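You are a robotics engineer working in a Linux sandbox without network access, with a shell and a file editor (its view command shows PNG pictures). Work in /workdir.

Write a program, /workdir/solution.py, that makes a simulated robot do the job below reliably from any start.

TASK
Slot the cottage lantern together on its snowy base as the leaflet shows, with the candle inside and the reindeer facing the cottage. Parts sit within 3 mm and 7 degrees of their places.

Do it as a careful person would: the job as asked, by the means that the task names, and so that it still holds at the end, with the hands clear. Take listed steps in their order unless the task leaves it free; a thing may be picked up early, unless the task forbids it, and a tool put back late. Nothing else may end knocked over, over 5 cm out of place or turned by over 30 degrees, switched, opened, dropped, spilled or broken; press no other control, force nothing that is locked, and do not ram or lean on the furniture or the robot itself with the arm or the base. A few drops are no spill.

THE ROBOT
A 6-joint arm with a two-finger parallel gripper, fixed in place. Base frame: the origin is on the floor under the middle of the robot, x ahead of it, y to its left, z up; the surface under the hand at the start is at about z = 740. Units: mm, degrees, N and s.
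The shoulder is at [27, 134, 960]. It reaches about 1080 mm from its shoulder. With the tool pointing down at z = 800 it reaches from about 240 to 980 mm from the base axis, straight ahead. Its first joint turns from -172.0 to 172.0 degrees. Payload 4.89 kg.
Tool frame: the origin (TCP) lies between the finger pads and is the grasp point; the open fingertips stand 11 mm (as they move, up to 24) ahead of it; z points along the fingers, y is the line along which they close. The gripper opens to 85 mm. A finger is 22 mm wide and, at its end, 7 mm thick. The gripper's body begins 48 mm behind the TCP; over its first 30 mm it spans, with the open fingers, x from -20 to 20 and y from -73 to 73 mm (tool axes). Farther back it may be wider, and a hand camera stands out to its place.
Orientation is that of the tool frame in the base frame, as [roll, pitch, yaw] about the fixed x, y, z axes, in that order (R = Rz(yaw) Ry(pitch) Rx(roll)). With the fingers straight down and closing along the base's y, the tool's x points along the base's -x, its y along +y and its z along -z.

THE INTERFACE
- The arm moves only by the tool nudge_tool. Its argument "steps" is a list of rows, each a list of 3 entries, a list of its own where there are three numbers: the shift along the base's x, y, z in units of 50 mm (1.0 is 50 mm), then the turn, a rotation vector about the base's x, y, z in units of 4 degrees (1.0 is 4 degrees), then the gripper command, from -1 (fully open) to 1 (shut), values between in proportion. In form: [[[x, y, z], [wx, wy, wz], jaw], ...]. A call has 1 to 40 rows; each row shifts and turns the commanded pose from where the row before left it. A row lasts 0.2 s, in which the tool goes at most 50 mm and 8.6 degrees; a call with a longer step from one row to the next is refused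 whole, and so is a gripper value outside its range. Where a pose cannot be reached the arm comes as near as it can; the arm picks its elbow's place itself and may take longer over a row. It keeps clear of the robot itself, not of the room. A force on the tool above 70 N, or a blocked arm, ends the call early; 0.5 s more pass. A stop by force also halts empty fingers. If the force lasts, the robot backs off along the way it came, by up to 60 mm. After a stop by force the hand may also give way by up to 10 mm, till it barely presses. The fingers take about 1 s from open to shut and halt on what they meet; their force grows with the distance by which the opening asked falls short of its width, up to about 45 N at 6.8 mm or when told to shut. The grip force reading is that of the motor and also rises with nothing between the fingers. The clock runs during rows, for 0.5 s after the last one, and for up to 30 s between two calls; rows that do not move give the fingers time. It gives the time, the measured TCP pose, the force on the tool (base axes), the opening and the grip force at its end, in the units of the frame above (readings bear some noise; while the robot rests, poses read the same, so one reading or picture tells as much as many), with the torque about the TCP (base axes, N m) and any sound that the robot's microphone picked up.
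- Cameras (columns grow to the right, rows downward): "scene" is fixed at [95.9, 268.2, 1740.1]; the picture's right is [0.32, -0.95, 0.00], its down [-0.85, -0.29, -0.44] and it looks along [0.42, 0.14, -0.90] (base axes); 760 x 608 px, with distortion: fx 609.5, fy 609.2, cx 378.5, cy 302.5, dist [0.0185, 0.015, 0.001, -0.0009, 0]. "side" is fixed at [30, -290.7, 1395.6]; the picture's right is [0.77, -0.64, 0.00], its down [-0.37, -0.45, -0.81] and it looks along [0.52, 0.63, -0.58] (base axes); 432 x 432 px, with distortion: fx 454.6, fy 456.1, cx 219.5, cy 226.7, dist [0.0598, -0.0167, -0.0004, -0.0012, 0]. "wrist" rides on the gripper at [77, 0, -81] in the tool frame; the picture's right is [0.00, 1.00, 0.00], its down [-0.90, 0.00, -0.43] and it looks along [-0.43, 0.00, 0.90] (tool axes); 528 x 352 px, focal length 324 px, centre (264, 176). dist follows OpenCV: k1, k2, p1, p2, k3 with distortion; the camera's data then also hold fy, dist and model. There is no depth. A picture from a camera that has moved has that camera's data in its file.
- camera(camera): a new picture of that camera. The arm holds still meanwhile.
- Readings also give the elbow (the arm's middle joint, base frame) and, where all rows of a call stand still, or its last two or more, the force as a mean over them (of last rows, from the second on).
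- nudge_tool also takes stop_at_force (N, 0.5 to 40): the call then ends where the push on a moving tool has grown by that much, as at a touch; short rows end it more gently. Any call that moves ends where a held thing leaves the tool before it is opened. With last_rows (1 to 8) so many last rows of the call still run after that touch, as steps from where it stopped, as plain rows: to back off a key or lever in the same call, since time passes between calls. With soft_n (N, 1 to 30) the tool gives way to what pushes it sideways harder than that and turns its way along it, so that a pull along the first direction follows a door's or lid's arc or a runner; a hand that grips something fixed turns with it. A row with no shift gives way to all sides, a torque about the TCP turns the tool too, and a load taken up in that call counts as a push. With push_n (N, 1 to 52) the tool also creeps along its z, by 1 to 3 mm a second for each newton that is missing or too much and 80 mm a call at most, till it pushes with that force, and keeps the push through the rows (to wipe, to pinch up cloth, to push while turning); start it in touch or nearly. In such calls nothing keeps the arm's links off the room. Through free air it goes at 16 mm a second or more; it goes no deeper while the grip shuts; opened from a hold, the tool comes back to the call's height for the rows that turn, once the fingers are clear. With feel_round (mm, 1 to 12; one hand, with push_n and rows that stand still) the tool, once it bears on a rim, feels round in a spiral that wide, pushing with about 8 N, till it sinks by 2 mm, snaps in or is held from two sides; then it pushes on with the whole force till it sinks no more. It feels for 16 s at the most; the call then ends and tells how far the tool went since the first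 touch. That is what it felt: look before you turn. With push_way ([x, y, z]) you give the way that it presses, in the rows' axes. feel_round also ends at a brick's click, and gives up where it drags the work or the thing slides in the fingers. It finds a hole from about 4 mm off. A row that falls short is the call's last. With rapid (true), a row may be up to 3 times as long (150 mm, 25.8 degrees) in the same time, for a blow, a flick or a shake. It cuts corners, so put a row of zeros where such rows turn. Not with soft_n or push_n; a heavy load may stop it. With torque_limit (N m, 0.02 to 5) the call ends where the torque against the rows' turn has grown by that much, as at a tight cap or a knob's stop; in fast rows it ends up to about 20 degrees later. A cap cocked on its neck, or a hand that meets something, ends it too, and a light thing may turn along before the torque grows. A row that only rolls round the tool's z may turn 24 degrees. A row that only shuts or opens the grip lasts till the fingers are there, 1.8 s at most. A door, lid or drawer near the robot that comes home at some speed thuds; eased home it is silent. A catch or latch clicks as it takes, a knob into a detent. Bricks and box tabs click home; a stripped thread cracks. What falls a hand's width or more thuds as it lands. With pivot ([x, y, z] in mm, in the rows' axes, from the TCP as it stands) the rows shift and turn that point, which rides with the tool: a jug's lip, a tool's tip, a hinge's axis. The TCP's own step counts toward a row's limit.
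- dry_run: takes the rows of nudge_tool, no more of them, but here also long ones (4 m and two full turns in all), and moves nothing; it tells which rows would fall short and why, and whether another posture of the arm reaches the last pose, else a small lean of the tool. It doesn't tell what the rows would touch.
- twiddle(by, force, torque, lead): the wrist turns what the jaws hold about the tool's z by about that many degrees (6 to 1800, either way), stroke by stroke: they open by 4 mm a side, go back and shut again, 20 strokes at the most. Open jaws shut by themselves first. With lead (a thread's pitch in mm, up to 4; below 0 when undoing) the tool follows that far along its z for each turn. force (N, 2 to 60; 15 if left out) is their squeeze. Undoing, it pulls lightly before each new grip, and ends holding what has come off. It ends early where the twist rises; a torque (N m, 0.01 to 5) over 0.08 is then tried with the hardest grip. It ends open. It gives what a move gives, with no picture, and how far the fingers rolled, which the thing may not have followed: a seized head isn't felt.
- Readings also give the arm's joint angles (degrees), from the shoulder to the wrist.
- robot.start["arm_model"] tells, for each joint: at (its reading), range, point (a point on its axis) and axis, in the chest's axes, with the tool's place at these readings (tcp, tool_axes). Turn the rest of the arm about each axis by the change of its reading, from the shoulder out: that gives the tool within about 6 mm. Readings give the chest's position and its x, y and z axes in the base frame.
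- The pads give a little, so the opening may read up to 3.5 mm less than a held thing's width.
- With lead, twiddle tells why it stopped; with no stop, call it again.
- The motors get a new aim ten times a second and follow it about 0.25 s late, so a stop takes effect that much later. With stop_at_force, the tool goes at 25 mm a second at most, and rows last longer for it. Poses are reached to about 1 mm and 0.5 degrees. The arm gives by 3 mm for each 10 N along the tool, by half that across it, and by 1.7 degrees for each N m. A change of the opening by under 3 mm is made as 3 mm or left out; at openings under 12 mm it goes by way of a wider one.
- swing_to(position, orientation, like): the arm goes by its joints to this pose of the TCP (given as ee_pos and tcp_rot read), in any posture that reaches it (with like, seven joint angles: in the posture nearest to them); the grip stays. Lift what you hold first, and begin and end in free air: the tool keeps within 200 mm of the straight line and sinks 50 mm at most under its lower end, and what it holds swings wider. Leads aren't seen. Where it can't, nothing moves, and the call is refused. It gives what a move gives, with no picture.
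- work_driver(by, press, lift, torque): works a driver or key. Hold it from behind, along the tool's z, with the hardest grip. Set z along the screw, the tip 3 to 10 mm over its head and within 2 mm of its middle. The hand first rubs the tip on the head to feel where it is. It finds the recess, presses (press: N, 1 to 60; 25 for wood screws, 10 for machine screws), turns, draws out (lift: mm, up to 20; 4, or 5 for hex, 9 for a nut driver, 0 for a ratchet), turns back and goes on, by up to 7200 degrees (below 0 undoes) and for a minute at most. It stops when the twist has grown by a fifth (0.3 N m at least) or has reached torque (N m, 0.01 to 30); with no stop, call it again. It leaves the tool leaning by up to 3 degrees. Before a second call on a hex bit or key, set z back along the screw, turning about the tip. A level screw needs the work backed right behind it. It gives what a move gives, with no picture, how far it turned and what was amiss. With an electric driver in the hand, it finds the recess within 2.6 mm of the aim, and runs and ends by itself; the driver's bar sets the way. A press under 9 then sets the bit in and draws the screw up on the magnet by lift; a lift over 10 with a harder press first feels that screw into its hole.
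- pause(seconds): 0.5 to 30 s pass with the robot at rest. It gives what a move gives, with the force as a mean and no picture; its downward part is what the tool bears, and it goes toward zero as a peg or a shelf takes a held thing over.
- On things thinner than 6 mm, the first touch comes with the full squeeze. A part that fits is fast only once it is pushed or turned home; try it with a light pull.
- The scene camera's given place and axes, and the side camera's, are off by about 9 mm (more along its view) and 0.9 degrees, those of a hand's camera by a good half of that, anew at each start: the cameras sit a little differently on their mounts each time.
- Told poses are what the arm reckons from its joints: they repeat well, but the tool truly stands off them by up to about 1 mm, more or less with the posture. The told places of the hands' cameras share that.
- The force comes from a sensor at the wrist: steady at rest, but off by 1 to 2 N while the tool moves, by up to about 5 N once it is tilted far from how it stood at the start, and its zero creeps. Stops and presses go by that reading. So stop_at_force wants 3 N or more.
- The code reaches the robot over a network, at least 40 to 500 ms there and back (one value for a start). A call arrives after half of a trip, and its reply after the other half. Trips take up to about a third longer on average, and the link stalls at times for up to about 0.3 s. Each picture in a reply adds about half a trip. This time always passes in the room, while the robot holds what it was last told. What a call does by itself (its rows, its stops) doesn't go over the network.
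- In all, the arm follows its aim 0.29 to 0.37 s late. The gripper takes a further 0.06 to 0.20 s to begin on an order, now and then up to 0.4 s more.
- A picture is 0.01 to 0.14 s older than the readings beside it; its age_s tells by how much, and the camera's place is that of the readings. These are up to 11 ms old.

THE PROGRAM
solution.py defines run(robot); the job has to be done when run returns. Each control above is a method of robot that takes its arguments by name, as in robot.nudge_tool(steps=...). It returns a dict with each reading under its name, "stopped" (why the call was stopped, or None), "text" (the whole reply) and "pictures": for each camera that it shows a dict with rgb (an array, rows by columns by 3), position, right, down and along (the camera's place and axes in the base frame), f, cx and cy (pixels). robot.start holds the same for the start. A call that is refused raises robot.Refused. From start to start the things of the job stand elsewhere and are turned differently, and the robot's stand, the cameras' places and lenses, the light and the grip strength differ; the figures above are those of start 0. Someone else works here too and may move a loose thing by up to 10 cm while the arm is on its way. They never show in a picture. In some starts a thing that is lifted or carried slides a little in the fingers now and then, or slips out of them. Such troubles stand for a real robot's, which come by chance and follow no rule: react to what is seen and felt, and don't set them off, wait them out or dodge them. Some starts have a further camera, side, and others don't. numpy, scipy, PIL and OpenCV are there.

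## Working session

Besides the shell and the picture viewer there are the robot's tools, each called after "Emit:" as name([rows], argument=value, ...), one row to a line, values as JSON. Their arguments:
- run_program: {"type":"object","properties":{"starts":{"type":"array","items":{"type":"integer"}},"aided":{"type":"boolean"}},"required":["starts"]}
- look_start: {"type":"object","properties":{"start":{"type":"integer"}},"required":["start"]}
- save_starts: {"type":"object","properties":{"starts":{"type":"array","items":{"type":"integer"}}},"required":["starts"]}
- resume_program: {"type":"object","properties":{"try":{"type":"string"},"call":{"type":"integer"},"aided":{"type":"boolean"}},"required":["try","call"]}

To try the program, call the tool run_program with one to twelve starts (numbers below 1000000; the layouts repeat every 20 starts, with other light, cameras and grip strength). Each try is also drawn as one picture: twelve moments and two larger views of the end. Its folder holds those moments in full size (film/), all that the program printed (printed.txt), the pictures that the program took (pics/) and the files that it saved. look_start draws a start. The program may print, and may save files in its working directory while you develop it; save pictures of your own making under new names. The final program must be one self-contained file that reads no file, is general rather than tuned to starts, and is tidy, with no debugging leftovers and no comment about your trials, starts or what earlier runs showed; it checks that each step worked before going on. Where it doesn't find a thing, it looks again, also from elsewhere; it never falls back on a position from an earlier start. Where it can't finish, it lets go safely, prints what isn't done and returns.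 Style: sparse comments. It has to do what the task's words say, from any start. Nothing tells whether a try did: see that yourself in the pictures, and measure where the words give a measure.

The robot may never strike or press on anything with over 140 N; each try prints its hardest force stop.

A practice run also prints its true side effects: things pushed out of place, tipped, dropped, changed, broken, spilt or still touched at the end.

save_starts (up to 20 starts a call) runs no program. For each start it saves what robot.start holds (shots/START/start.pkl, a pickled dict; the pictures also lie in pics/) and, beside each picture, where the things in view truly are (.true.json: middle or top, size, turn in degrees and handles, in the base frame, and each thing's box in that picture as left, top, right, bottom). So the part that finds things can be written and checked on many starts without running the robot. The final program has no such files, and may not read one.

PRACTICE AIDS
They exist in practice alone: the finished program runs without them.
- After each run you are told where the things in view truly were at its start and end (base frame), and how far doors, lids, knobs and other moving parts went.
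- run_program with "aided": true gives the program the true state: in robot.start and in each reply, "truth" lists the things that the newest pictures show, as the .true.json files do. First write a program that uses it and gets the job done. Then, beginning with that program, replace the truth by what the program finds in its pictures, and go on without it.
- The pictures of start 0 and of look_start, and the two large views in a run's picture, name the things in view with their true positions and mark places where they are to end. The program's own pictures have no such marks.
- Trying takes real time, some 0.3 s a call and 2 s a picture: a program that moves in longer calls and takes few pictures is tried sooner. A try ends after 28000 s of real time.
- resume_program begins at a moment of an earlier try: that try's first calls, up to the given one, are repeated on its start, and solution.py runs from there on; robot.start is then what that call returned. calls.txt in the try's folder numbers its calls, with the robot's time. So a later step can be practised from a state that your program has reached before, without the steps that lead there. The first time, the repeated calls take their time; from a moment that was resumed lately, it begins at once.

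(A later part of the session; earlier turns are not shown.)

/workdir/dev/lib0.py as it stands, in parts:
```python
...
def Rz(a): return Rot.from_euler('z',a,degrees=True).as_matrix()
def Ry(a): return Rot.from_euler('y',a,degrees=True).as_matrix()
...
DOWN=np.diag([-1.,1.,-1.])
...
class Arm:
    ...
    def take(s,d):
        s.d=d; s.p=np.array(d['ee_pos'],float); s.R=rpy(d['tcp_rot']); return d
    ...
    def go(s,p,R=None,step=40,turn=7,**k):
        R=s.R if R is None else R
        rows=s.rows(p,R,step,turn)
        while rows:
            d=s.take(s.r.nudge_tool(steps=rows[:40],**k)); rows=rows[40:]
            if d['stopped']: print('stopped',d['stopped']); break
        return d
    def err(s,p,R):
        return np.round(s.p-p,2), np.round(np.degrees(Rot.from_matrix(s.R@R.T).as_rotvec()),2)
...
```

Emit:
run_program(starts=[0], aided=true)

```text
start 0: the program ran to its end; ended at 223 s after 173 calls; force stops 0; side effects: none; picture: runs/004_start0/film.png
truly, at the start (base frame, mm): snowy base middle [521.0, 375.0, 748.0], turned -8.0 degrees; battery candle middle [424.0, -18.0, 781.0], turned -146.0 degrees; door gable middle [565.0, 549.0, 796.0], turned -97.0 degrees; window gable middle [580.0, 678.0, 796.0], turned -97.0 degrees; side wall middle [529.0, 684.0, 772.0], turned -97.0 degrees; side wall middle [513.0, 555.0, 772.0], turned -97.0 degrees; dormer roof middle [424.0, 715.0, 766.0], turned -86.0 degrees; chimney roof middle [400.0, 578.0, 772.0], turned 158.0 degrees; tabbed fir half middle [594.0, 120.0, 787.0], turned -96.0 degrees; pointed fir half middle [585.0, 33.0, 789.0], turned -96.0 degrees; reindeer middle [576.0, -52.0, 783.0], turned -96.0 degrees; picket fence middle [520.0, 90.0, 764.0],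 turned -96.0 degrees; picket fence middle [510.0, -10.0, 764.0], turned -96.0 degrees; cottage lantern leaflet middle [791.0, 323.0, 873.0], turned -85.0 degrees; garden board middle [515.0, 40.0, 747.0], turned -96.0 degrees
truly, at the end (base frame, mm): snowy base middle [521.0, 375.0, 748.0], turned -8.0 degrees; battery candle middle [424.0, -18.0, 781.0], turned -146.0 degrees; door gable middle [565.0, 549.0, 796.0], turned -97.0 degrees; window gable middle [580.0, 678.0, 796.0], turned -97.0 degrees; side wall middle [529.0, 684.0, 772.0], turned -97.0 degrees; side wall middle [513.0, 555.0, 772.0], turned -97.0 degrees; dormer roof middle [424.0, 715.0, 766.0], turned -86.0 degrees; chimney roof middle [400.0, 578.0, 772.0], turned 158.0 degrees; tabbed fir half middle [594.0, 120.0, 787.0], turned -96.0 degrees; pointed fir half middle [585.0, 33.0, 789.0], turned -96.0 degrees; reindeer middle [576.0, -52.0, 783.0], turned -96.0 degrees; picket fence middle [520.0, 90.0, 764.0], turned -96.0 degrees; picket fence middle [510.0, -10.0, 764.0], turned -96.0 degrees; garden board middle [515.0, 40.0, 747.0], turned -96.0 degrees
[53.7, 55.3, 0.0, 40.9, 86.6, 90.2, -175.5]
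wall [472. 691. 871.] (array([-49.7 ,  31.44,  33.77]), array([  17.71,    4.75, -122.16])) [54.1, 55.4, 0.0, 40.8, 86.5, 90.9, -175.5]
wing [544. 682. 877.] (array([-121.64,   40.47,   26.87]), array([  23.46,    5.95, -120.96])) [54.4, 55.8, 0.0, 40.0, 85.9, 91.8, -175.4]
wing [530. 684. 868.] (array([-107.81,   39.64,   36.47]), array([  37.63,   10.81, -117.62])) [54.7, 56.6, 0.0, 38.3, 84.5, 92.6, -175.4]
wing [537. 653. 896.] (array([-115.36,   70.53,    6.99]), array([  19.02,    8.72, -157.67])) [54.9, 56.6, 0.0, 38.4, 84.7, 93.2, -175.1]
wing [579. 669. 909.] (array([-0.98,  0.41,  1.46]), array([-0.07, -0.19,  0.1 ])) [43.2, 54.8, 0.0, 43.0, 97.8, 90.2, -39.9]
door [529. 553. 877.] (array([ 0.06, -0.43,  0.07]), array([0.03, 0.24, 0.1 ])) [46.6, 36.4, 0.0, 92.2, 147.0, 113.1, 49.7]
door [515. 555. 868.] (array([-0.31, -0.66, -0.83]), array([-0.08, -0.05, -0.17])) [51.1, 39.8, 0.0, 96.8, 162.2, 125.1, 50.0]
door [522. 524. 896.] (array([-0.56,  0.13, -0.61]), array([0.21, 0.17, 0.02])) [38.8, 28.6, 0.0, 102.6, 155.4, 93.4, 8.1]
door [564. 540. 909.] (array([ 0.52, -0.69, -0.34]), array([-0.08, -0.29,  0.1 ])) [36.6, 37.9, 0.0, 73.7, 111.8, 90.3, -46.6]
tfir [561. 123. 854.] (array([0.62, 0.21, 0.2 ]), array([-0.49,  0.09, -0.04])) [0.9, 19.1, 0.0, 139.1, 192.4, 94.3, 5.4]
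tfir [594. 119. 876.] (array([-0.24,  0.36, -0.69]), array([-0.14,  0.01,  0.1 ])) [-1.5, 17.3, 0.0, 111.9, 129.3, 90.2, -85.5]
pfir [552.  36. 854.] (array([-0.38,  0.01, -0.2 ]), array([ 0.  ,  0.04, -0.2 ])) [-13.7, 16.6, 0.0, 144.2, 195.0, 85.7, -6.2]
pfir [585.  32. 876.] (array([-0.04,  0.36,  0.61]), array([ 0.18,  0.18, -0.2 ])) [-11.2, 14.9, 0.0, 115.1, 129.8, 89.9, -95.0]
deer [543. -49. 849.] (array([-0.58,  0.81, -0.8 ]), array([-0.07,  0.15,  0.34])) [-28.3, 16.1, 0.0, 146.3, 194.6, 77.5, -19.0]
deer [576. -53. 871.] (array([0.06, 0.86, 0.01]), array([ 0.06, -0.01,  0.2 ])) [-20.7, 14.4, 0.0, 116.8, 131.2, 90.0, -104.8]
fence [487.  93. 829.] (array([-0.18,  0.81, -0.4 ]), array([-0.01, -0.06,  0.1 ])) [-5.2, 19.8, 0.0, 152.4, 206.7, 90.3, 0.5]
fence [520.  89. 851.] (array([-0.14, -0.74,  0.61]), array([ 0.03, -0.2 , -0.1 ])) [-5.7, 10.6, 0.0, 125.9, 136.6, 90.0, -89.6]
candle [403. -18. 850.] (array([0.03, 0.3 , 0.82]), array([0.19, 0.04, 0.17])) [-34.6, -12.2, 0.0, 157.9, 161.7, 78.9, -33.2]
candle [458. -18. 844.] (array([-0.6 ,  0.2 ,  0.07]), array([ 0.18,  0.14, -0.29])) [-17.6, 14.5, 0.0, 118.4, 108.2, 97.3, -15.8]
```

```bash
cd /workdir && head -48 runs/004_start0/printed.txt | cut -c1-170; cat > dev/grid.py <<'EOF'
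import pickle,sys,numpy as np,cv2
def grid(ims,cols,out='v/a.jpg',scale=1,labels=None):
    ims=[cv2.resize(np.ascontiguousarray(i),None,fx=scale,fy=scale,interpolation=cv2.INTER_CUBIC if scale>1 else cv2.INTER_AREA) for i in ims]
    H=max(i.shape[0] for i in ims);W=max(i.shape[1] for i in ims)
    rows=(len(ims)+cols-1)//cols
    g=np.zeros((rows*H,cols*W,3),np.uint8)
    for k,i in enumerate(ims):
        if labels is not None: cv2.putText(i,str(labels[k]),(3,14),0,0.5,(255,255,0),1)
        g[k//cols*H:k//cols*H+i.shape[0],k%cols*W:k%cols*W+i.shape[1]]=i
    cv2.imwrite(out,g[:,:,::-1],[1,92])
if __name__=='__main__':
    L=pickle.load(open(sys.argv[1]+'/log.pkl','rb'))
    idx=eval(sys.argv[2])
    grid([L[i]['pic']['rgb'][::-1,::-1] for i in idx],3,labels=[f"{i} {L[i]['tag']}" for i in idx])
EOF
python3 dev/grid.py runs/004_start0 "[0,1,3,9,10,12,13,14,15]"
```

```text
base [486. 380. 909.] (array([-0.03,  0.03,  0.51]), array([ 0.25,  0.31, -0.  ])) [28.0, 17.4, 0.0, 105.7, 122.8, 89.7, 36.0]
base [555. 370. 879.] (array([-0.76,  0.29, -0.03]), array([-0.11, -0.14,  0.14])) [19.7, 34.3, 0.0, 82.1, 93.5, 78.6, 25.3]
base [526. 409. 879.] (array([-0.39, -0.46, -0.13]), array([ 0.17,  0.07, -0.04])) [35.8, 35.1, 0.0, 81.9, 98.8, 107.9, -43.2]
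base [518. 353. 882.] (array([-0.03, -0.12, -0.62]), array([-0.03,  0.11, -0.4 ])) [24.2, 20.5, 0.0, 106.2, 126.5, 90.1, -57.4]
base [524. 397. 882.] (array([-0.47,  0.62, -0.42]), array([ 0.04, -0.01, -0.2 ])) [27.9, 24.1, 0.0, 100.8, 125.0, 89.9, 126.1]
base [516. 341. 879.] (array([ 0.49, -0.24, -0.43]), array([ 0.1 ,  0.35, -0.23])) [12.7, 16.2, 0.0, 120.9, 146.4, 66.0, 113.0]
base [469. 382. 873.] (array([-0.02,  0.12, -0.17]), array([0.12, 0.13, 0.12])) [33.3, 17.8, 0.0, 117.0, 145.8, 99.3, 40.4]
base [528. 380. 855.] (array([ 0.18, -0.14,  0.15]), array([ 0.11,  0.01, -0.02])) [27.0, 29.5, 0.0, 94.4, 113.5, 91.8, -9.8]
base [526. 368. 855.] (array([-0.44, -0.08, -0.25]), array([0.02, 0.38, 0.06])) [20.9, 24.6, 0.0, 104.6, 125.9, 79.8, 73.5]
basec [513. 394. 799.] (array([-0.3 , -0.2 , -0.13]), array([-0.26,  0.08,  0.03])) [22.9, 37.6, 0.0, 90.3, 105.5, 77.4, 28.4]
basec [612. 382. 799.] (array([ 0.29,  0.24, -0.23]), array([0.21, 0.22, 0.01])) [18.9, 46.6, 0.0, 73.3, 96.7, 78.5, 24.5]
basec [604. 323. 799.] (array([ 0.14,  0.35, -0.83]), array([-0.17,  0.07, -0.01])) [14.8, 42.4, 0.0, 81.1, 99.6, 80.5, 20.8]
basec [504. 332. 799.] (array([-0.94, -0.01, -0.03]), array([0.15, 0.43, 0.06])) [17.8, 33.2, 0.0, 98.1, 107.6, 78.9, 23.4]
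fine (array([ 0.6,  0.2, -0.1]), array([-0.03, -0.2 , -0.1 ]))
fine (array([-0.3, -0.2,  0.3]), array([ 0.06, -0.21, -0.04]))
fine (array([0.8, 0.2, 0.1]), array([-0.14,  0.32, -0.11]))
fine (array([-0.6,  0. ,  0.3]), array([ 0.08, -0.11,  0.46]))
fine (array([-0.2, -0.1, -0.7]), array([ 0.06, -0.21, -0.14]))
fine (array([0.6, 0.4, 0.3]), array([-0.14,  0.32, -0.11]))
pause (array([0.6, 0.4, 0.3]), array([-0.14,  0.32, -0.11]))
pause (array([0.6, 0.4, 0.3]), array([-0.14,  0.32, -0.11]))
pause (array([0.6, 0.4, 0.3]), array([-0.14,  0.32, -0.11]))
step (array([0.6, 0.4, 0.3]), array([-0.14,  0.32, -0.11]))
step (array([0.6, 0.4, 0.3]), array([-0.14,  0.32, -0.11]))
step (array([0.6, 0.4, 0.3]), array([-0.14,  0.32, -0.11]))
step (array([0.6, 0.4, 0.3]), array([-0.14,  0.32, -0.11]))
step (array([ 2. , -0.2,  0.2]), array([-0.14,  0.32, -0.11]))
step (array([ 1.9, -0.2,  0.1]), array([-0.14,  0.32, -0.11]))
step (array([ 2. , -0.2,  0.1]), array([-0.14,  0.32, -0.11]))
step (array([ 1.9, -0.2,  0.1]), array([-0.14,  0.32, -0.11]))
zero (array([ 1.9, -0.2,  0.1]), array([-0.14,  0.32, -0.11]))
zero (array([ 1.9, -0.2,  0.1]), array([-0.14,  0.32, -0.11]))
zero (array([ 1.9, -0.2,  0.1]), array([-0.14,  0.32, -0.11]))
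chim [434. 578. 828.] (array([ 0.4 ,  0.1 , -0.63]), array([-0.18,  0.05, -0.31])) [40.1, 44.5, 0.0, 73.2, 97.6, 73.9, 37.6]
chim [392. 578. 837.] (array([ 0.11,  0.5 , -0.59]), array([-0.1 ,  0.14,  0.08])) [51.3, 33.3, 0.0, 96.3, 135.4, 97.3, 50.8]
chim [396. 571. 837.] (array([ 0.5 , -0.59,  0.81]), array([-0.08,  0.16,  0.32])) [47.0, 31.1, 0.0, 101.1, 141.2, 87.8, -13.2]
chim [396. 585. 837.] (array([-0.3 ,  0.39, -0.09]), array([-0.11,  0.28, -0.05])) [51.8, 37.2, 0.0, 86.3, 119.7, 98.6, 112.2]
chim [400. 612. 828.] (array([ 0.4 ,  0.4 , -0.03]), array([-0.14,  0.18, -0.19])) [54.8, 50.4, 0.0, 61.7, 90.5, 104.2, -32.2]
chim [404. 571. 837.] (array([-0.1 , -0.39, -0.69]), array([0.07, 0.38, 0.25])) [43.8, 32.7, 0.0, 96.2, 131.0, 80.5, -76.3]
chim [403. 586. 837.] (array([-2.01, -0.81, 52.81]), array([ -0.04,  -0.33, -26.35])) [48.2, 35.4, 0.0, 78.9, 105.1, 89.5, -175.5]
dorm [458. 715. 828.] (array([ -58.  , -128.5 ,   76.17]), array([ -41.05,  -16.83, -131.24])) [48.3, 34.8, 0.0, 77.7, 103.1, 89.5, -175.4]
dorm [416. 715. 837.] (array([ -17.09, -125.5 ,   67.11]), array([   0.91,   -0.72, -135.97])) [48.8, 35.0, 0.0, 77.4, 103.4, 90.1, -175.2]
dorm [420. 708. 837.] (array([-0.3 , -0.79,  0.01]), array([-0.  , -0.11,  0.28])) [53.0, 45.7, 0.0, 74.6, 129.8, 88.9, -7.2]
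dorm [420. 722. 837.] (array([ 0.4 ,  0.29, -0.89]), array([-0.18,  0.01, -0.02])) [56.5, 54.8, 0.0, 53.4, 103.9, 98.6, 116.8]
dorm [424. 749. 828.] (array([ -1.4 , -11.2 ,  44.97]), array([  4.  , -13.65, -42.96])) [56.6, 76.9, 0.0, 1.8, 60.0, 97.1, 13.4]
dorm [428. 708. 837.] (array([-0.2 , -0.29,  0.31]), array([-0.04, -0.02,  0.  ])) [50.1, 47.8, 0.0, 68.7, 119.8, 81.1, -69.7]
dorm [427. 723. 837.] (array([-2.21, -0.81, 56.31]), array([ -0.13,  -0.5 , -21.22])) [53.6, 55.3, 0.0, 42.6, 88.6, 89.7, -175.2]
wall [456. 562. 871.] (array([-32.1 , 159.54,  33.67]), array([  17.32,    5.53, -122.81])) [53.7, 55.3, 0.0, 40.9, 86.6, 90.2, -175.5]
```

View /workdir/v/a.jpg

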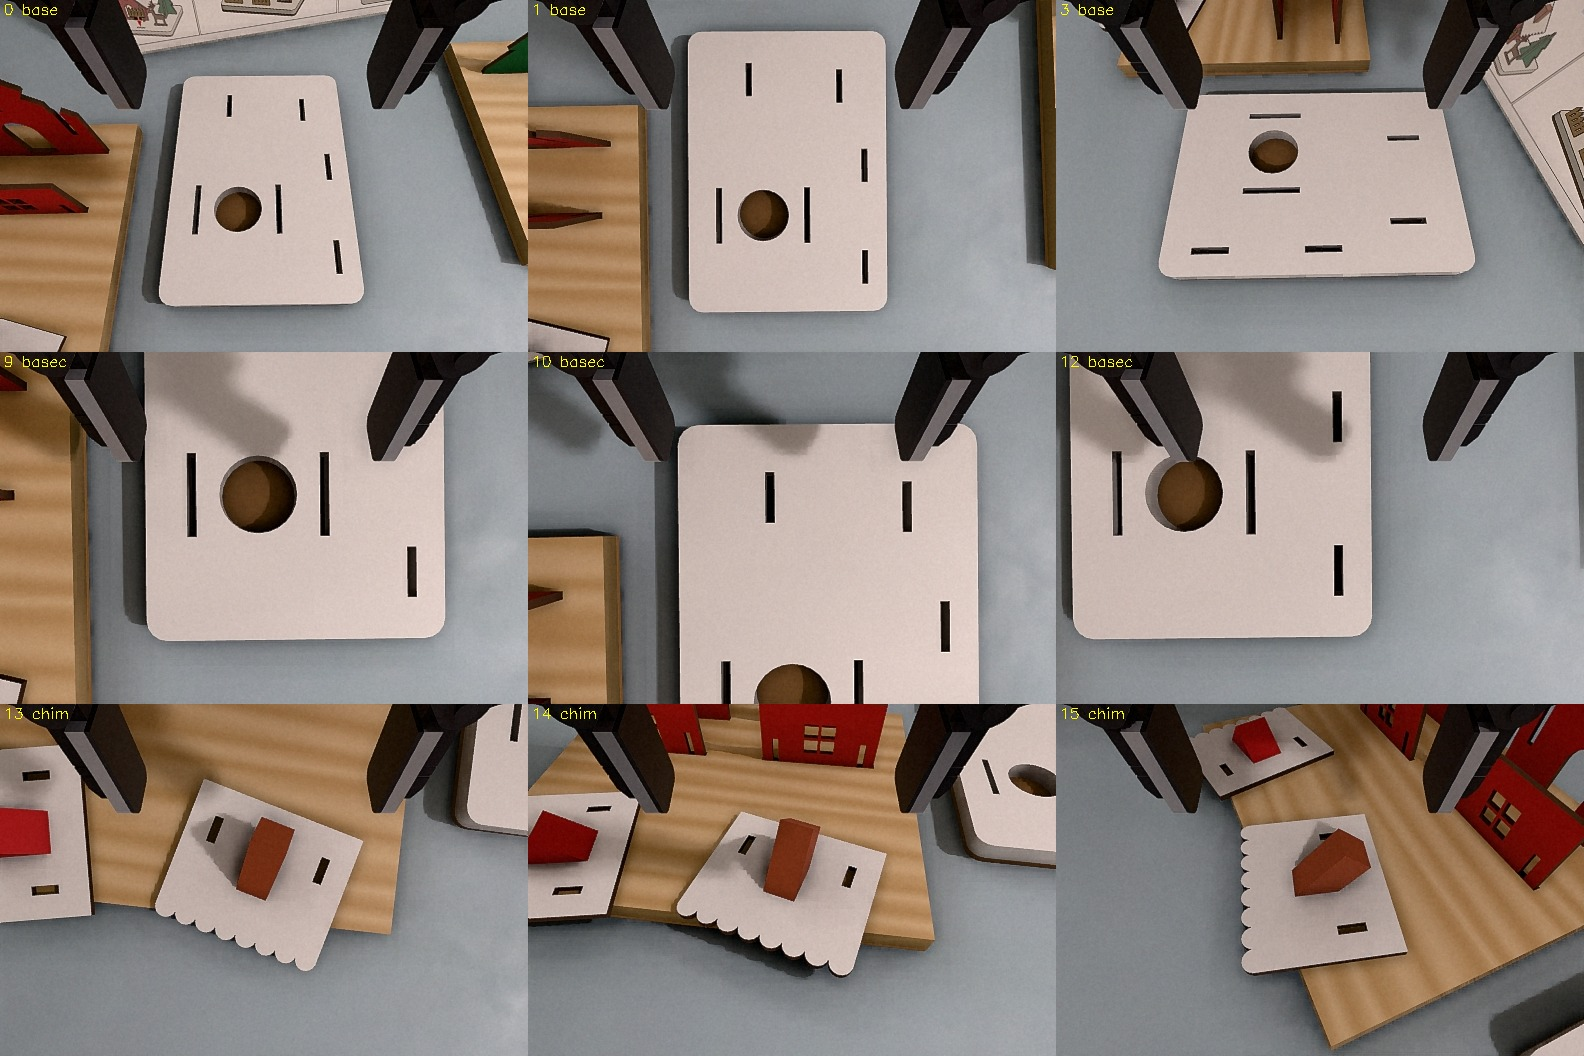

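```bash
cd /workdir && python3 dev/grid.py runs/004_start0 "[33,34,35,37,39,41,43,45,22]"; cat > dev/e3.py <<'EOF'
def run(robot):
    a=Arm(robot)
    a.go([480,200,950],DOWN)
    p=np.array([480,200,950.]); R=DOWN
    def t(tag,rows,n,**k):
        out=[]
        for i in range(n):
            a.take(robot.nudge_tool(steps=[[list(np.array(r[:3])/50.),list(np.array(r[3:])/4.),-1] for r in rows],**k))
            e=a.err(p,R); out.append(np.r_[e[0],e[1]])
        print(tag); print(np.array2string(np.array(out).T,precision=1,max_line_width=250,suppress_small=True))
    t('x .25',[[.25,0,0,0,0,0]],20)
    t('x -.5',[[-.5,0,0,0,0,0]],10)
    t('y 1',[[0,1,0,0,0,0]],10)
    t('y -2',[[0,-2,0,0,0,0]],5)
    t('z -3',[[0,0,-3,0,0,0]],10)
    t('z 3x3',[[0,0,3,0,0,0]]*3,4)
    t('z -3 saf',[[0,0,-3,0,0,0]],8,stop_at_force=5)
    t('x .25 saf',[[.25,0,0,0,0,0]],12,stop_at_force=5)
    t('x -.25 soft',[[-.25,0,0,0,0,0]],12,soft_n=5)
    t('rz .1',[[0,0,0,0,0,0.1]],16)
    t('there and back',[[0,0,3,0,0,0],[0,0,-3,0,0,0]],10)
EOF
cat dev/lib0.py dev/e3.py > solution.py
```

```text
(no output)
```

View /workdir/v/a.jpg

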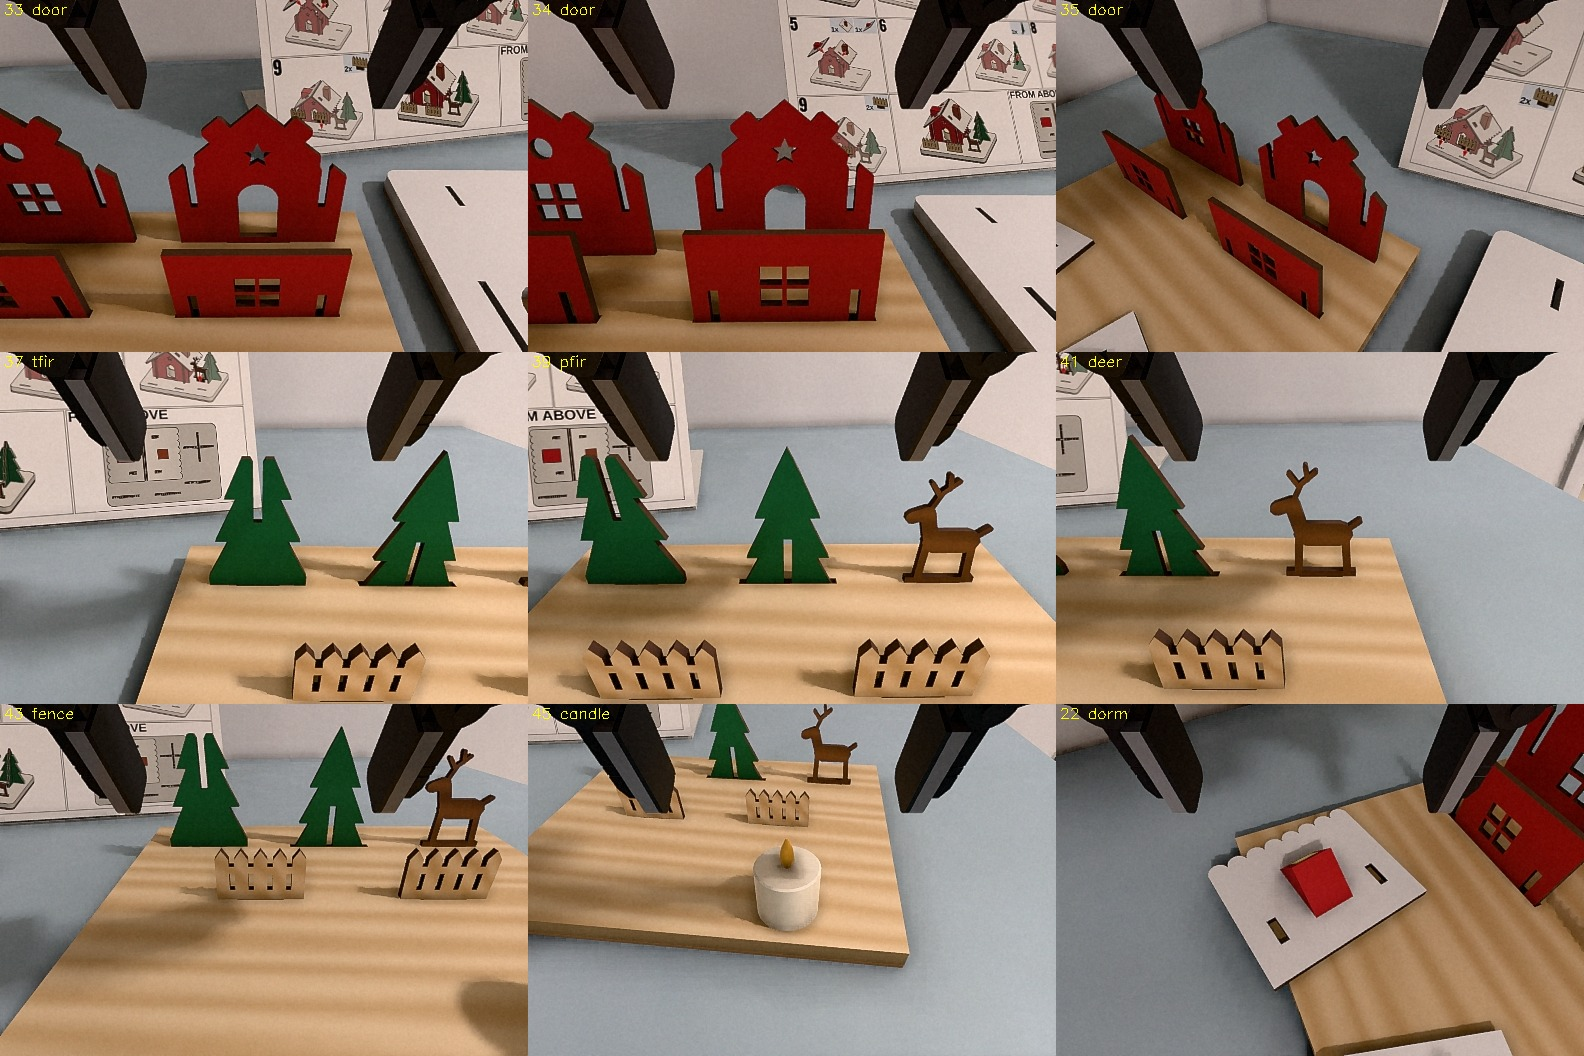

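Emit:
run_program(starts=[0])

```text
start 0: the program ran to its end; ended at 117 s after 118 calls; force stops 0; side effects: none; picture: runs/005_start0/film.png
truly, at the start (base frame, mm): snowy base middle [521.0, 375.0, 748.0], turned -8.0 degrees; battery candle middle [424.0, -18.0, 781.0], turned -146.0 degrees; door gable middle [565.0, 549.0, 796.0], turned -97.0 degrees; window gable middle [580.0, 678.0, 796.0], turned -97.0 degrees; side wall middle [529.0, 684.0, 772.0], turned -97.0 degrees; side wall middle [513.0, 555.0, 772.0], turned -97.0 degrees; dormer roof middle [424.0, 715.0, 766.0], turned -86.0 degrees; chimney roof middle [400.0, 578.0, 772.0], turned 158.0 degrees; tabbed fir half middle [594.0, 120.0, 787.0], turned -96.0 degrees; pointed fir half middle [585.0, 33.0, 789.0], turned -96.0 degrees; reindeer middle [576.0, -52.0, 783.0], turned -96.0 degrees; picket fence middle [520.0, 90.0, 764.0], turned -96.0 degrees; picket fence middle [510.0, -10.0, 764.0], turned -96.0 degrees; cottage lantern leaflet middle [791.0, 323.0, 873.0], turned -85.0 degrees; garden board middle [515.0, 40.0, 747.0], turned -96.0 degrees
truly, at the end (base frame, mm): snowy base middle [521.0, 375.0, 748.0], turned -8.0 degrees; battery candle middle [424.0, -18.0, 781.0], turned -146.0 degrees; door gable middle [565.0, 549.0, 796.0], turned -97.0 degrees; window gable middle [580.0, 678.0, 796.0], turned -97.0 degrees; side wall middle [529.0, 684.0, 772.0], turned -97.0 degrees; side wall middle [513.0, 555.0, 772.0], turned -97.0 degrees; dormer roof middle [424.0, 715.0, 766.0], turned -86.0 degrees; chimney roof middle [400.0, 578.0, 772.0], turned 158.0 degrees; tabbed fir half middle [594.0, 120.0, 787.0], turned -96.0 degrees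; pointed fir half middle [585.0, 33.0, 789.0], turned -96.0 degrees; reindeer middle [576.0, -52.0, 783.0], turned -96.0 degrees; picket fence middle [520.0, 90.0, 764.0], turned -96.0 degrees; picket fence middle [510.0, -10.0, 764.0], turned -96.0 degrees; garden board middle [515.0, 40.0, 747.0], turned -96.0 degrees; cottage lantern leaflet middle [791.0, 323.0, 873.0], turned -85.0 degrees
  -0.   -0.1  -0.   -0.   -0. ]
 [ -0.   -0.   -0.   -0.   -0.   -0.   -0.   -0.   -0.   -0. ]]
z 3x3
[[ -0.6  -0.9  -0.9  -1.3]
 [ -0.3  -0.6  -0.5  -0.6]
 [-21.3 -11.6  -2.6   5.8]
 [  0.    0.    0.    0. ]
 [ -0.1  -0.1  -0.1  -0. ]
 [ -0.   -0.   -0.   -0. ]]
z -3 saf
[[ -1.2  -1.1  -1.2  -1.4  -1.3  -1.   -1.2  -1.1]
 [ -0.5  -0.6  -0.4  -0.5  -0.5  -0.5  -0.6  -0.7]
 [  3.2   0.   -3.2  -6.3  -9.3 -12.2 -14.7 -18.1]
 [  0.    0.    0.    0.    0.    0.    0.    0. ]
 [ -0.   -0.1  -0.   -0.   -0.   -0.   -0.   -0. ]
 [ -0.   -0.   -0.   -0.   -0.   -0.   -0.   -0. ]]
x .25 saf
[[ -1.2  -0.3  -0.3  -0.3  -0.3  -0.3   0.8   0.8   0.8   0.8   0.8   2. ]
 [ -0.7  -0.2  -0.3  -0.3  -0.3  -0.3   0.3   0.2   0.2   0.3   0.3  -0.6]
 [-18.1 -17.9 -17.9 -17.9 -17.9 -17.9 -18.1 -18.1 -18.1 -18.1 -18.1 -18. ]
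 [  0.    0.    0.    0.    0.    0.    0.    0.    0.    0.    0.    0. ]
 [ -0.   -0.   -0.   -0.   -0.   -0.   -0.   -0.   -0.   -0.   -0.   -0. ]
 [ -0.   -0.   -0.   -0.   -0.   -0.   -0.   -0.   -0.   -0.   -0.   -0. ]]
x -.25 soft
[[  1.8   1.8   0.9   0.9   0.6   0.7   0.7  -0.5  -0.6  -0.6  -0.6  -0.6]
 [ -0.5  -0.5  -0.7  -0.7   0.3   0.3   0.3   0.1   0.1   0.    0.1   0.1]
 [-17.9 -17.9 -18.1 -18.  -17.9 -18.  -17.9 -18.2 -18.1 -18.1 -18.1 -18.1]
 [  0.    0.    0.    0.    0.    0.    0.    0.    0.    0.    0.    0. ]
 [ -0.   -0.   -0.   -0.   -0.   -0.   -0.   -0.1  -0.   -0.   -0.   -0. ]
 [ -0.   -0.   -0.   -0.   -0.   -0.   -0.   -0.   -0.   -0.   -0.   -0. ]]
rz .1
[[ -0.6  -0.6  -0.6  -0.6  -0.6  -0.6  -0.6  -0.6  -0.6  -0.6  -0.6  -0.6  -0.6  -0.6  -0.6  -0.6]
 [  0.    0.1   0.    0.1   0.1   0.1   0.1   0.1   0.    0.1   0.1   0.1   0.1   0.1   0.1   0.1]
 [-18.1 -18.1 -18.1 -18.1 -18.1 -18.1 -18.1 -18.1 -18.1 -18.1 -18.1 -18.1 -18.1 -18.1 -18.1 -18.1]
 [  0.    0.    0.   -0.   -0.   -0.   -0.   -0.    0.    0.    0.    0.    0.    0.    0.    0. ]
 [ -0.   -0.   -0.   -0.   -0.   -0.   -0.   -0.    0.    0.    0.    0.    0.    0.    0.    0. ]
 [ -0.   -0.   -0.    0.5   0.5   0.5   0.5   0.5   1.    1.    1.    1.    1.    1.5   1.5   1.5]]
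there and back
[[ -0.4  -0.4  -0.5  -0.7  -0.6  -0.6  -0.6  -0.7  -0.8  -0.8]
 [  0.   -0.1  -0.1   0.    0.1   0.1   0.1   0.1   0.1   0.1]
 [-17.4 -17.8 -17.9 -18.3 -17.3 -17.6 -17.8 -17.6 -17.8 -17.3]
 [  0.    0.    0.    0.    0.    0.    0.    0.    0.    0. ]
 [  0.    0.    0.    0.    0.    0.    0.    0.    0.    0. ]
 [  1.5   1.5   1.5   1.5   1.5   1.5   1.5   1.5   1.5   1.5]]
```

```bash
cd /workdir && head -36 runs/005_start0/printed.txt | cut -c1-170 | grep -v '^ \[ *-\?0\. \+-\?0\. \+-\?0\. '
```

```text
x .25
[[-0.1  0.8  0.9  0.9  0.9  0.9  0.9  1.8  1.8  1.8  1.8  3.   2.8  2.8  2.8  2.8  3.8  3.8  3.8  3.8]
 [-0.4 -0.1 -0.1 -0.1 -0.1 -0.1 -0.1  0.4  0.3  0.3  0.3 -0.3 -0.2 -0.2 -0.2 -0.2  0.1  0.   0.   0.1]
 [-0.2 -0.2 -0.2 -0.2 -0.2 -0.2 -0.2 -0.1 -0.1 -0.1 -0.1 -0.2 -0.2 -0.2 -0.2 -0.2  0.   0.1  0.1  0.1]
x -.5
[[ 3.8  3.   3.   2.   2.   0.9  1.1  0.   0.  -0.9]
 [ 0.  -0.3 -0.3 -0.6 -0.6  0.  -0.1 -0.4 -0.4 -0.5]
 [ 0.1 -0.1 -0.2  0.  -0.1  0.  -0.1 -0.1  0.  -0.2]
 [-0.  -0.1 -0.  -0.1 -0.  -0.1 -0.  -0.  -0.  -0. ]
y 1
[[-1.1 -0.7 -1.  -1.3 -0.6 -0.9 -1.3 -0.6 -0.9 -1.2]
 [ 0.3  1.8  2.6  3.5  4.7  5.9  6.6  8.1  9.  10.1]
 [-0.1  0.   0.   0.   0.  -0.1 -0.1 -0.2  0.1  0.1]
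y -2
[[-0.6 -0.9 -1.1 -0.6 -0.8]
 [ 8.   5.9  3.6  1.7 -0.6]
 [ 0.1 -0.1  0.   0.1  0.1]
 [-0.  -0.1 -0.1 -0.  -0. ]
z -3
[[ -0.9  -0.9  -0.7  -0.7  -0.7  -0.7  -0.6  -0.7  -0.9  -0.8]
 [ -0.5  -0.5  -0.5  -0.3  -0.4  -0.4  -0.5  -0.3  -0.7  -0.2]
 [ -3.   -6.1  -9.3 -11.9 -14.9 -17.9 -20.9 -23.9 -27.2 -30.3]
z 3x3
```

```bash
cd /workdir && cat > dev/e4.py <<'EOF'
def run(robot):
    a=Arm(robot); rng=np.random.default_rng(0)
    cp=a.p.copy(); cR=a.R.copy(); out=[]
    def mv(p,R,**k):
        nonlocal cp,cR
        a.take(robot.nudge_tool(steps=a.rows(p,R,p0=cp,R0=cR),**k)); cp=np.array(p,float); cR=R
    for g,(p,R,rot) in enumerate([([480,200,950],DOWN,0),([450,-200,900],Rz(40)@DOWN,0),([500,600,930],Rz(70)@Ry(-30)@DOWN,0),([500,300,930],Rz(70)@Ry(-30)@DOWN,1),([500,300,930],Rz(33)@DOWN,1)]):
        mv(p,R)
        for i in range(30):
            mv(p+rng.uniform(-3,3,3),Rot.from_rotvec(np.radians(rng.uniform(-1.5,1.5,3))*rot).as_matrix()@R)
            out.append((g,cp,cR,a.p,a.R,a.d['joint angles']))
    pickle.dump((robot.start['ee_pos'],out),open('log.pkl','wb'))
EOF
cat dev/lib0.py dev/e4.py > solution.py
```

```text
(no output)
```

Emit:
run_program(starts=[0,1])

```text
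start 0: the program ran to its end; ended at 160 s after 155 calls; force stops 0; side effects: none; picture: runs/006_start0/film.png
truly, at the start (base frame, mm): snowy base middle [521.0, 375.0, 748.0], turned -8.0 degrees; battery candle middle [424.0, -18.0, 781.0], turned -146.0 degrees; door gable middle [565.0, 549.0, 796.0], turned -97.0 degrees; window gable middle [580.0, 678.0, 796.0], turned -97.0 degrees; side wall middle [529.0, 684.0, 772.0], turned -97.0 degrees; side wall middle [513.0, 555.0, 772.0], turned -97.0 degrees; dormer roof middle [424.0, 715.0, 766.0], turned -86.0 degrees; chimney roof middle [400.0, 578.0, 772.0], turned 158.0 degrees; tabbed fir half middle [594.0, 120.0, 787.0], turned -96.0 degrees; pointed fir half middle [585.0, 33.0, 789.0], turned -96.0 degrees; reindeer middle [576.0, -52.0, 783.0], turned -96.0 degrees; picket fence middle [520.0, 90.0, 764.0], turned -96.0 degrees; picket fence middle [510.0, -10.0, 764.0], turned -96.0 degrees; cottage lantern leaflet middle [791.0, 323.0, 873.0], turned -85.0 degrees; garden board middle [515.0, 40.0, 747.0], turned -96.0 degrees
truly, at the end (base frame, mm): snowy base middle [521.0, 375.0, 748.0], turned -8.0 degrees; battery candle middle [424.0, -18.0, 781.0], turned -146.0 degrees; door gable middle [565.0, 549.0, 796.0], turned -97.0 degrees; window gable middle [580.0, 678.0, 796.0], turned -97.0 degrees; side wall middle [529.0, 684.0, 772.0], turned -97.0 degrees; side wall middle [513.0, 555.0, 772.0], turned -97.0 degrees; dormer roof middle [424.0, 715.0, 766.0], turned -86.0 degrees; chimney roof middle [400.0, 578.0, 772.0], turned 158.0 degrees; tabbed fir half middle [594.0, 120.0, 787.0], turned -96.0 degrees; pointed fir half middle [585.0, 33.0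, 789.0], turned -96.0 degrees; reindeer middle [576.0, -52.0, 783.0], turned -96.0 degrees; picket fence middle [520.0, 90.0, 764.0], turned -96.0 degrees; picket fence middle [510.0, -10.0, 764.0], turned -96.0 degrees; cottage lantern leaflet middle [791.0, 323.0, 873.0], turned -85.0 degrees; garden board middle [515.0, 40.0, 747.0], turned -96.0 degrees; wall board middle [491.0, 623.0, 747.0], turned -97.0 degrees

start 1: the program ran to its end; ended at 197 s after 155 calls; force stops 0; side effects: none; picture: runs/006_start1/film.png
truly, at the start (base frame, mm): snowy base middle [539.0, 193.0, 748.0], turned -152.0 degrees; battery candle middle [764.0, -147.0, 758.0], turned -89.0 degrees; door gable middle [682.0, 435.0, 796.0], turned -90.0 degrees; window gable middle [682.0, 565.0, 796.0], turned -90.0 degrees; side wall middle [630.0, 565.0, 772.0], turned -90.0 degrees; side wall middle [630.0, 435.0, 772.0], turned -90.0 degrees; dormer roof middle [548.0, 566.0, 766.0], turned -90.0 degrees; chimney roof middle [445.0, 425.0, 766.0], turned 118.0 degrees; tabbed fir half middle [670.0, 18.0, 787.0], turned -90.0 degrees; pointed fir half middle [670.0, -70.0, 789.0], turned -90.0 degrees; reindeer middle [670.0, -155.0, 783.0], turned -90.0 degrees; picket fence middle [600.0, -20.0, 764.0], turned -90.0 degrees; picket fence middle [600.0, -120.0, 764.0], turned -90.0 degrees; garden board middle [600.0, -70.0, 747.0], turned -90.0 degrees; cottage lantern leaflet middle [884.0, 233.0, 873.0], turned -99.0 degrees
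truly, at the end (base frame, mm): snowy base middle [539.0, 193.0, 748.0], turned -152.0 degrees; battery candle middle [764.0, -147.0, 758.0], turned -89.0 degrees; door gable middle [682.0, 435.0, 796.0], turned -90.0 degrees; window gable middle [682.0, 565.0, 796.0], turned -90.0 degrees; side wall middle [630.0, 565.0, 772.0], turned -90.0 degrees; side wall middle [630.0, 435.0, 772.0], turned -90.0 degrees; dormer roof middle [548.0, 566.0, 766.0], turned -90.0 degrees; chimney roof middle [445.0, 425.0, 766.0], turned 118.0 degrees; tabbed fir half middle [670.0, 18.0, 787.0], turned -90.0 degrees; pointed fir half middle [670.0, -70.0, 789.0], turned -90.0 degrees; reindeer middle [670.0, -155.0, 783.0], turned -90.0 degrees; picket fence middle [600.0, -20.0, 764.0], turned -90.0 degrees; picket fence middle [600.0, -120.0, 764.0], turned -90.0 degrees; wall board middle [600.0, 500.0, 747.0], turned -90.0 degrees; cottage lantern leaflet middle [884.0, 233.0, 873.0], turned -99.0 degrees; garden board middle [600.0, -70.0, 747.0], turned -90.0 degrees
```

```bash
cd /workdir && cat > dev/an1.py <<'EOF'
import pickle,numpy as np
from scipy.spatial.transform import Rotation as Rot
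np.set_printoptions(precision=2,suppress=True,linewidth=200)
for r in ['006_start0','006_start1']:
    p0,out=pickle.load(open(f'runs/{r}/log.pkl','rb'))
    for g in range(5):
        o=[x for x in out if x[0]==g]
        C=np.array([x[1] for x in o]);M=np.array([x[3] for x in o])
        best=[]
        for th in np.arange(0,90,0.25):
            c,s=np.cos(np.radians(th)),np.sin(np.radians(th))
            u=M[:,0]*c+M[:,1]*s; v=-M[:,0]*s+M[:,1]*c
            best.append((abs(np.exp(2j*np.pi*u).mean())+abs(np.exp(2j*np.pi*v).mean()),th))
        print(r,g,'best',np.array(max(best)),'zcoh',round(abs(np.exp(2j*np.pi*M[:,2]).mean()),2),'err mean',(M-C).mean(0),'sd',(M-C).std(0),'q1',o[0][5][0])
        E=np.array([np.degrees(Rot.from_matrix(x[4]@x[2].T).as_rotvec()) for x in o]); print('    rot err',E.mean(0),E.std(0))
        if g>=3 and r.endswith('0'):
            W=np.array([np.degrees(Rot.from_matrix(x[4]@o[0][4].T).as_rotvec()) for x in o]); print(W[:14].T)
EOF
python3 dev/an1.py
```

```text
006_start0 0 best [ 0.52 68.75] zcoh 0.33 err mean [ 0.1  -0.15 -0.1 ] sd [0.3  0.29 0.25] q1 8.4
    rot err [ 0.   -0.03 -0.  ] [0.   0.05 0.  ]
006_start0 1 best [0.61 8.5 ] zcoh 0.48 err mean [0.41 0.35 0.19] sd [0.33 0.3  0.3 ] q1 -45.0
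    rot err [ 0.27 -0.17 -0.1 ] [0. 0. 0.]
006_start0 2 best [ 0.74 21.  ] zcoh 0.06 err mean [ 0.76 -0.69  0.91] sd [0.29 0.23 0.29] q1 38.3
    rot err [-0.1  -0.15  0.2 ] [0.05 0.02 0.  ]
006_start0 3 best [ 0.38 41.  ] zcoh 0.05 err mean [ 0.89 -0.96  1.26] sd [0.26 0.29 0.27] q1 7.0
    rot err [-0.07 -0.12  0.12] [0.14 0.12 0.13]
[[ 0.    0.88 -0.59  1.01 -1.27 -0.77  0.    0.62 -0.13 -0.62 -0.   -0.99 -0.65 -0.62]
 [ 0.   -0.79  0.41 -1.58  0.31 -1.19  0.   -0.33  0.51  0.33  0.   -0.93 -0.03 -1.71]
 [ 0.    0.55  0.5  -0.06 -0.6   0.1   1.2  -0.15  0.75  0.25  1.3   0.61  0.05  1.15]]
006_start0 4 best [0.68 9.75] zcoh 0.11 err mean [ 0.73 -0.97  0.99] sd [0.33 0.29 0.27] q1 20.1
    rot err [-0.04 -0.06  0.16] [0.13 0.11 0.13]
[[ 0.    0.2   0.01  0.41 -0.84  1.28  1.56  1.19  0.89 -1.22 -0.27 -0.48 -0.16  0.67]
 [ 0.    2.05  2.52  1.58  2.2  -0.11  0.54 -0.16  0.83  0.04  0.42  2.56  0.25  0.44]
 [ 0.   -0.6  -0.61 -1.49 -1.    0.12 -1.37  0.82  0.21 -1.41 -0.9  -0.91 -0.9   0.01]]
006_start1 0 best [ 0.67 74.  ] zcoh 0.11 err mean [-0.15 -0.31 -0.2 ] sd [0.32 0.33 0.31] q1 8.5
    rot err [-0.  0. -0.] [0. 0. 0.]
006_start1 1 best [ 0.55 59.5 ] zcoh 0.05 err mean [0.28 0.23 0.09] sd [0.33 0.29 0.34] q1 -44.8
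    rot err [-0.13 -0.02 -0.1 ] [0.04 0.04 0.  ]
006_start1 2 best [ 1.05 73.  ] zcoh 0.36 err mean [ 0.49 -0.86  0.94] sd [0.33 0.29 0.25] q1 38.2
    rot err [-0.12 -0.05 -0.15] [0.   0.   0.02]
006_start1 3 best [ 0.69 75.25] zcoh 0.27 err mean [ 0.72 -1.19  1.11] sd [0.31 0.26 0.3 ] q1 7.0
    rot err [-0.05 -0.13  0.1 ] [0.13 0.11 0.13]
006_start1 4 best [ 0.62 38.  ] zcoh 0.15 err mean [ 0.75 -1.23  0.88] sd [0.24 0.21 0.25] q1 20.0
    rot err [-0.02 -0.03  0.08] [0.13 0.15 0.12]
```

```bash
cd /workdir && cat > dev/an1.py <<'EOF'
import pickle,numpy as np
from scipy.spatial.transform import Rotation as Rot
np.set_printoptions(precision=2,suppress=True,linewidth=200)
g1=np.arange(-1.3,1.3,0.025)
K=np.stack(np.meshgrid(g1,g1,g1[g1>=-0.02]),-1).reshape(-1,3); n=np.linalg.norm(K,axis=1); K=K[(n>0.6)&(n<1.3)]
for r in ['006_start0','006_start1']:
    p0,out=pickle.load(open(f'runs/{r}/log.pkl','rb'))
    for g in range(5):
        o=[x for x in out if x[0]==g]
        C=np.array([x[1] for x in o]);M=np.array([x[3] for x in o]); M=M-M.mean(0)
        s=abs(np.exp(2j*np.pi*(K@M.T).astype(np.float32)).mean(1)); res=[]
        for j in range(3):
            i=s.argmax(); res.append(np.r_[K[i],s[i]]); s[(np.linalg.norm(K-K[i],axis=1)<0.3)|(np.linalg.norm(K+K[i],axis=1)<0.3)]=0
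        print(r,g,*res)
        if g==0: print(np.c_[C-C.mean(0),M-(C-C.mean(0))][:12].T)
EOF
python3 dev/an1.py
```

```text
006_start0 0 [ 0.42 -0.88  0.3   0.55] [-0.05 -0.65  1.05  0.53] [0.67 0.05 1.1  0.5 ]
[[ 0.44  0.26  1.76 -1.58  0.31  0.75 -0.47  0.19 -2.88 -1.36 -0.95 -2.18]
 [-1.81  0.95 -3.22 -0.89 -1.12 -1.09  1.91 -1.4   1.57 -2.52 -2.23  2.23]
 [-2.73  0.29  1.4  -2.81  3.01 -2.17  2.63 -0.63  1.75 -0.27 -2.43 -0.79]
 [-0.32  0.06 -0.04  0.11 -0.39  0.37  0.09  0.54  0.6   0.19 -0.32  0.41]
 [-0.47  0.37  0.05  0.21 -0.35  0.01 -0.09  0.42 -0.25  0.05 -0.24  0.2 ]
 [-0.15  0.03 -0.08 -0.07 -0.39  0.19  0.09  0.45 -0.03 -0.01  0.15 -0.29]]
006_start0 1 [0.05 0.85 0.42 0.69] [-0.05 -0.    0.92  0.65] [-0.58  0.12  0.57  0.57]
006_start0 2 [0.47 0.37 0.05 0.6 ] [-0.35 -0.93  0.82  0.53] [ 0.2  -0.95  0.12  0.52]
006_start0 3 [0.8  0.07 0.02 0.6 ] [-0.   -0.53  0.42  0.56] [ 0.32 -0.38  0.47  0.54]
006_start0 4 [ 1.15 -0.2   0.22  0.59] [-0.58 -0.48  1.05  0.58] [0.4  0.65 0.57 0.55]
006_start1 0 [ 0.07 -0.95  0.6   0.56] [ 0.95 -0.7   0.27  0.54] [-0.63 -0.73  0.5   0.53]
[[ 0.44  0.26  1.76 -1.58  0.31  0.75 -0.47  0.19 -2.88 -1.36 -0.95 -2.18]
 [-1.81  0.95 -3.22 -0.89 -1.12 -1.09  1.91 -1.4   1.57 -2.52 -2.23  2.23]
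 [-2.73  0.29  1.4  -2.81  3.01 -2.17  2.63 -0.63  1.75 -0.27 -2.43 -0.79]
 [ 0.03 -0.39  0.4   0.15 -0.05  0.22 -0.47  0.78 -0.06  0.03 -0.58 -0.25]
 [ 0.19 -0.27  0.01 -0.23 -0.59  0.57  0.07 -0.32 -0.19  0.01 -0.08  0.06]
 [ 0.05  0.14  0.02  0.23 -0.38  0.09  0.4   0.05 -0.32  0.5   0.66  0.01]]
006_start1 1 [-0.75 -0.1   0.12  0.53] [0.1  1.07 0.27 0.53] [0.2  0.35 1.07 0.52]
006_start1 2 [-0.95  0.3   0.02  0.81] [ 0.1  -0.88  0.57  0.57] [0.37 0.27 0.7  0.56]
006_start1 3 [0.42 0.07 0.97 0.61] [-0.15 -1.23  0.27  0.56] [-0.2   0.17  1.15  0.55]
006_start1 4 [-0.3   0.05  0.82  0.59] [-1.03  0.07  0.45  0.58] [-0.95 -0.1   0.87  0.56]
```

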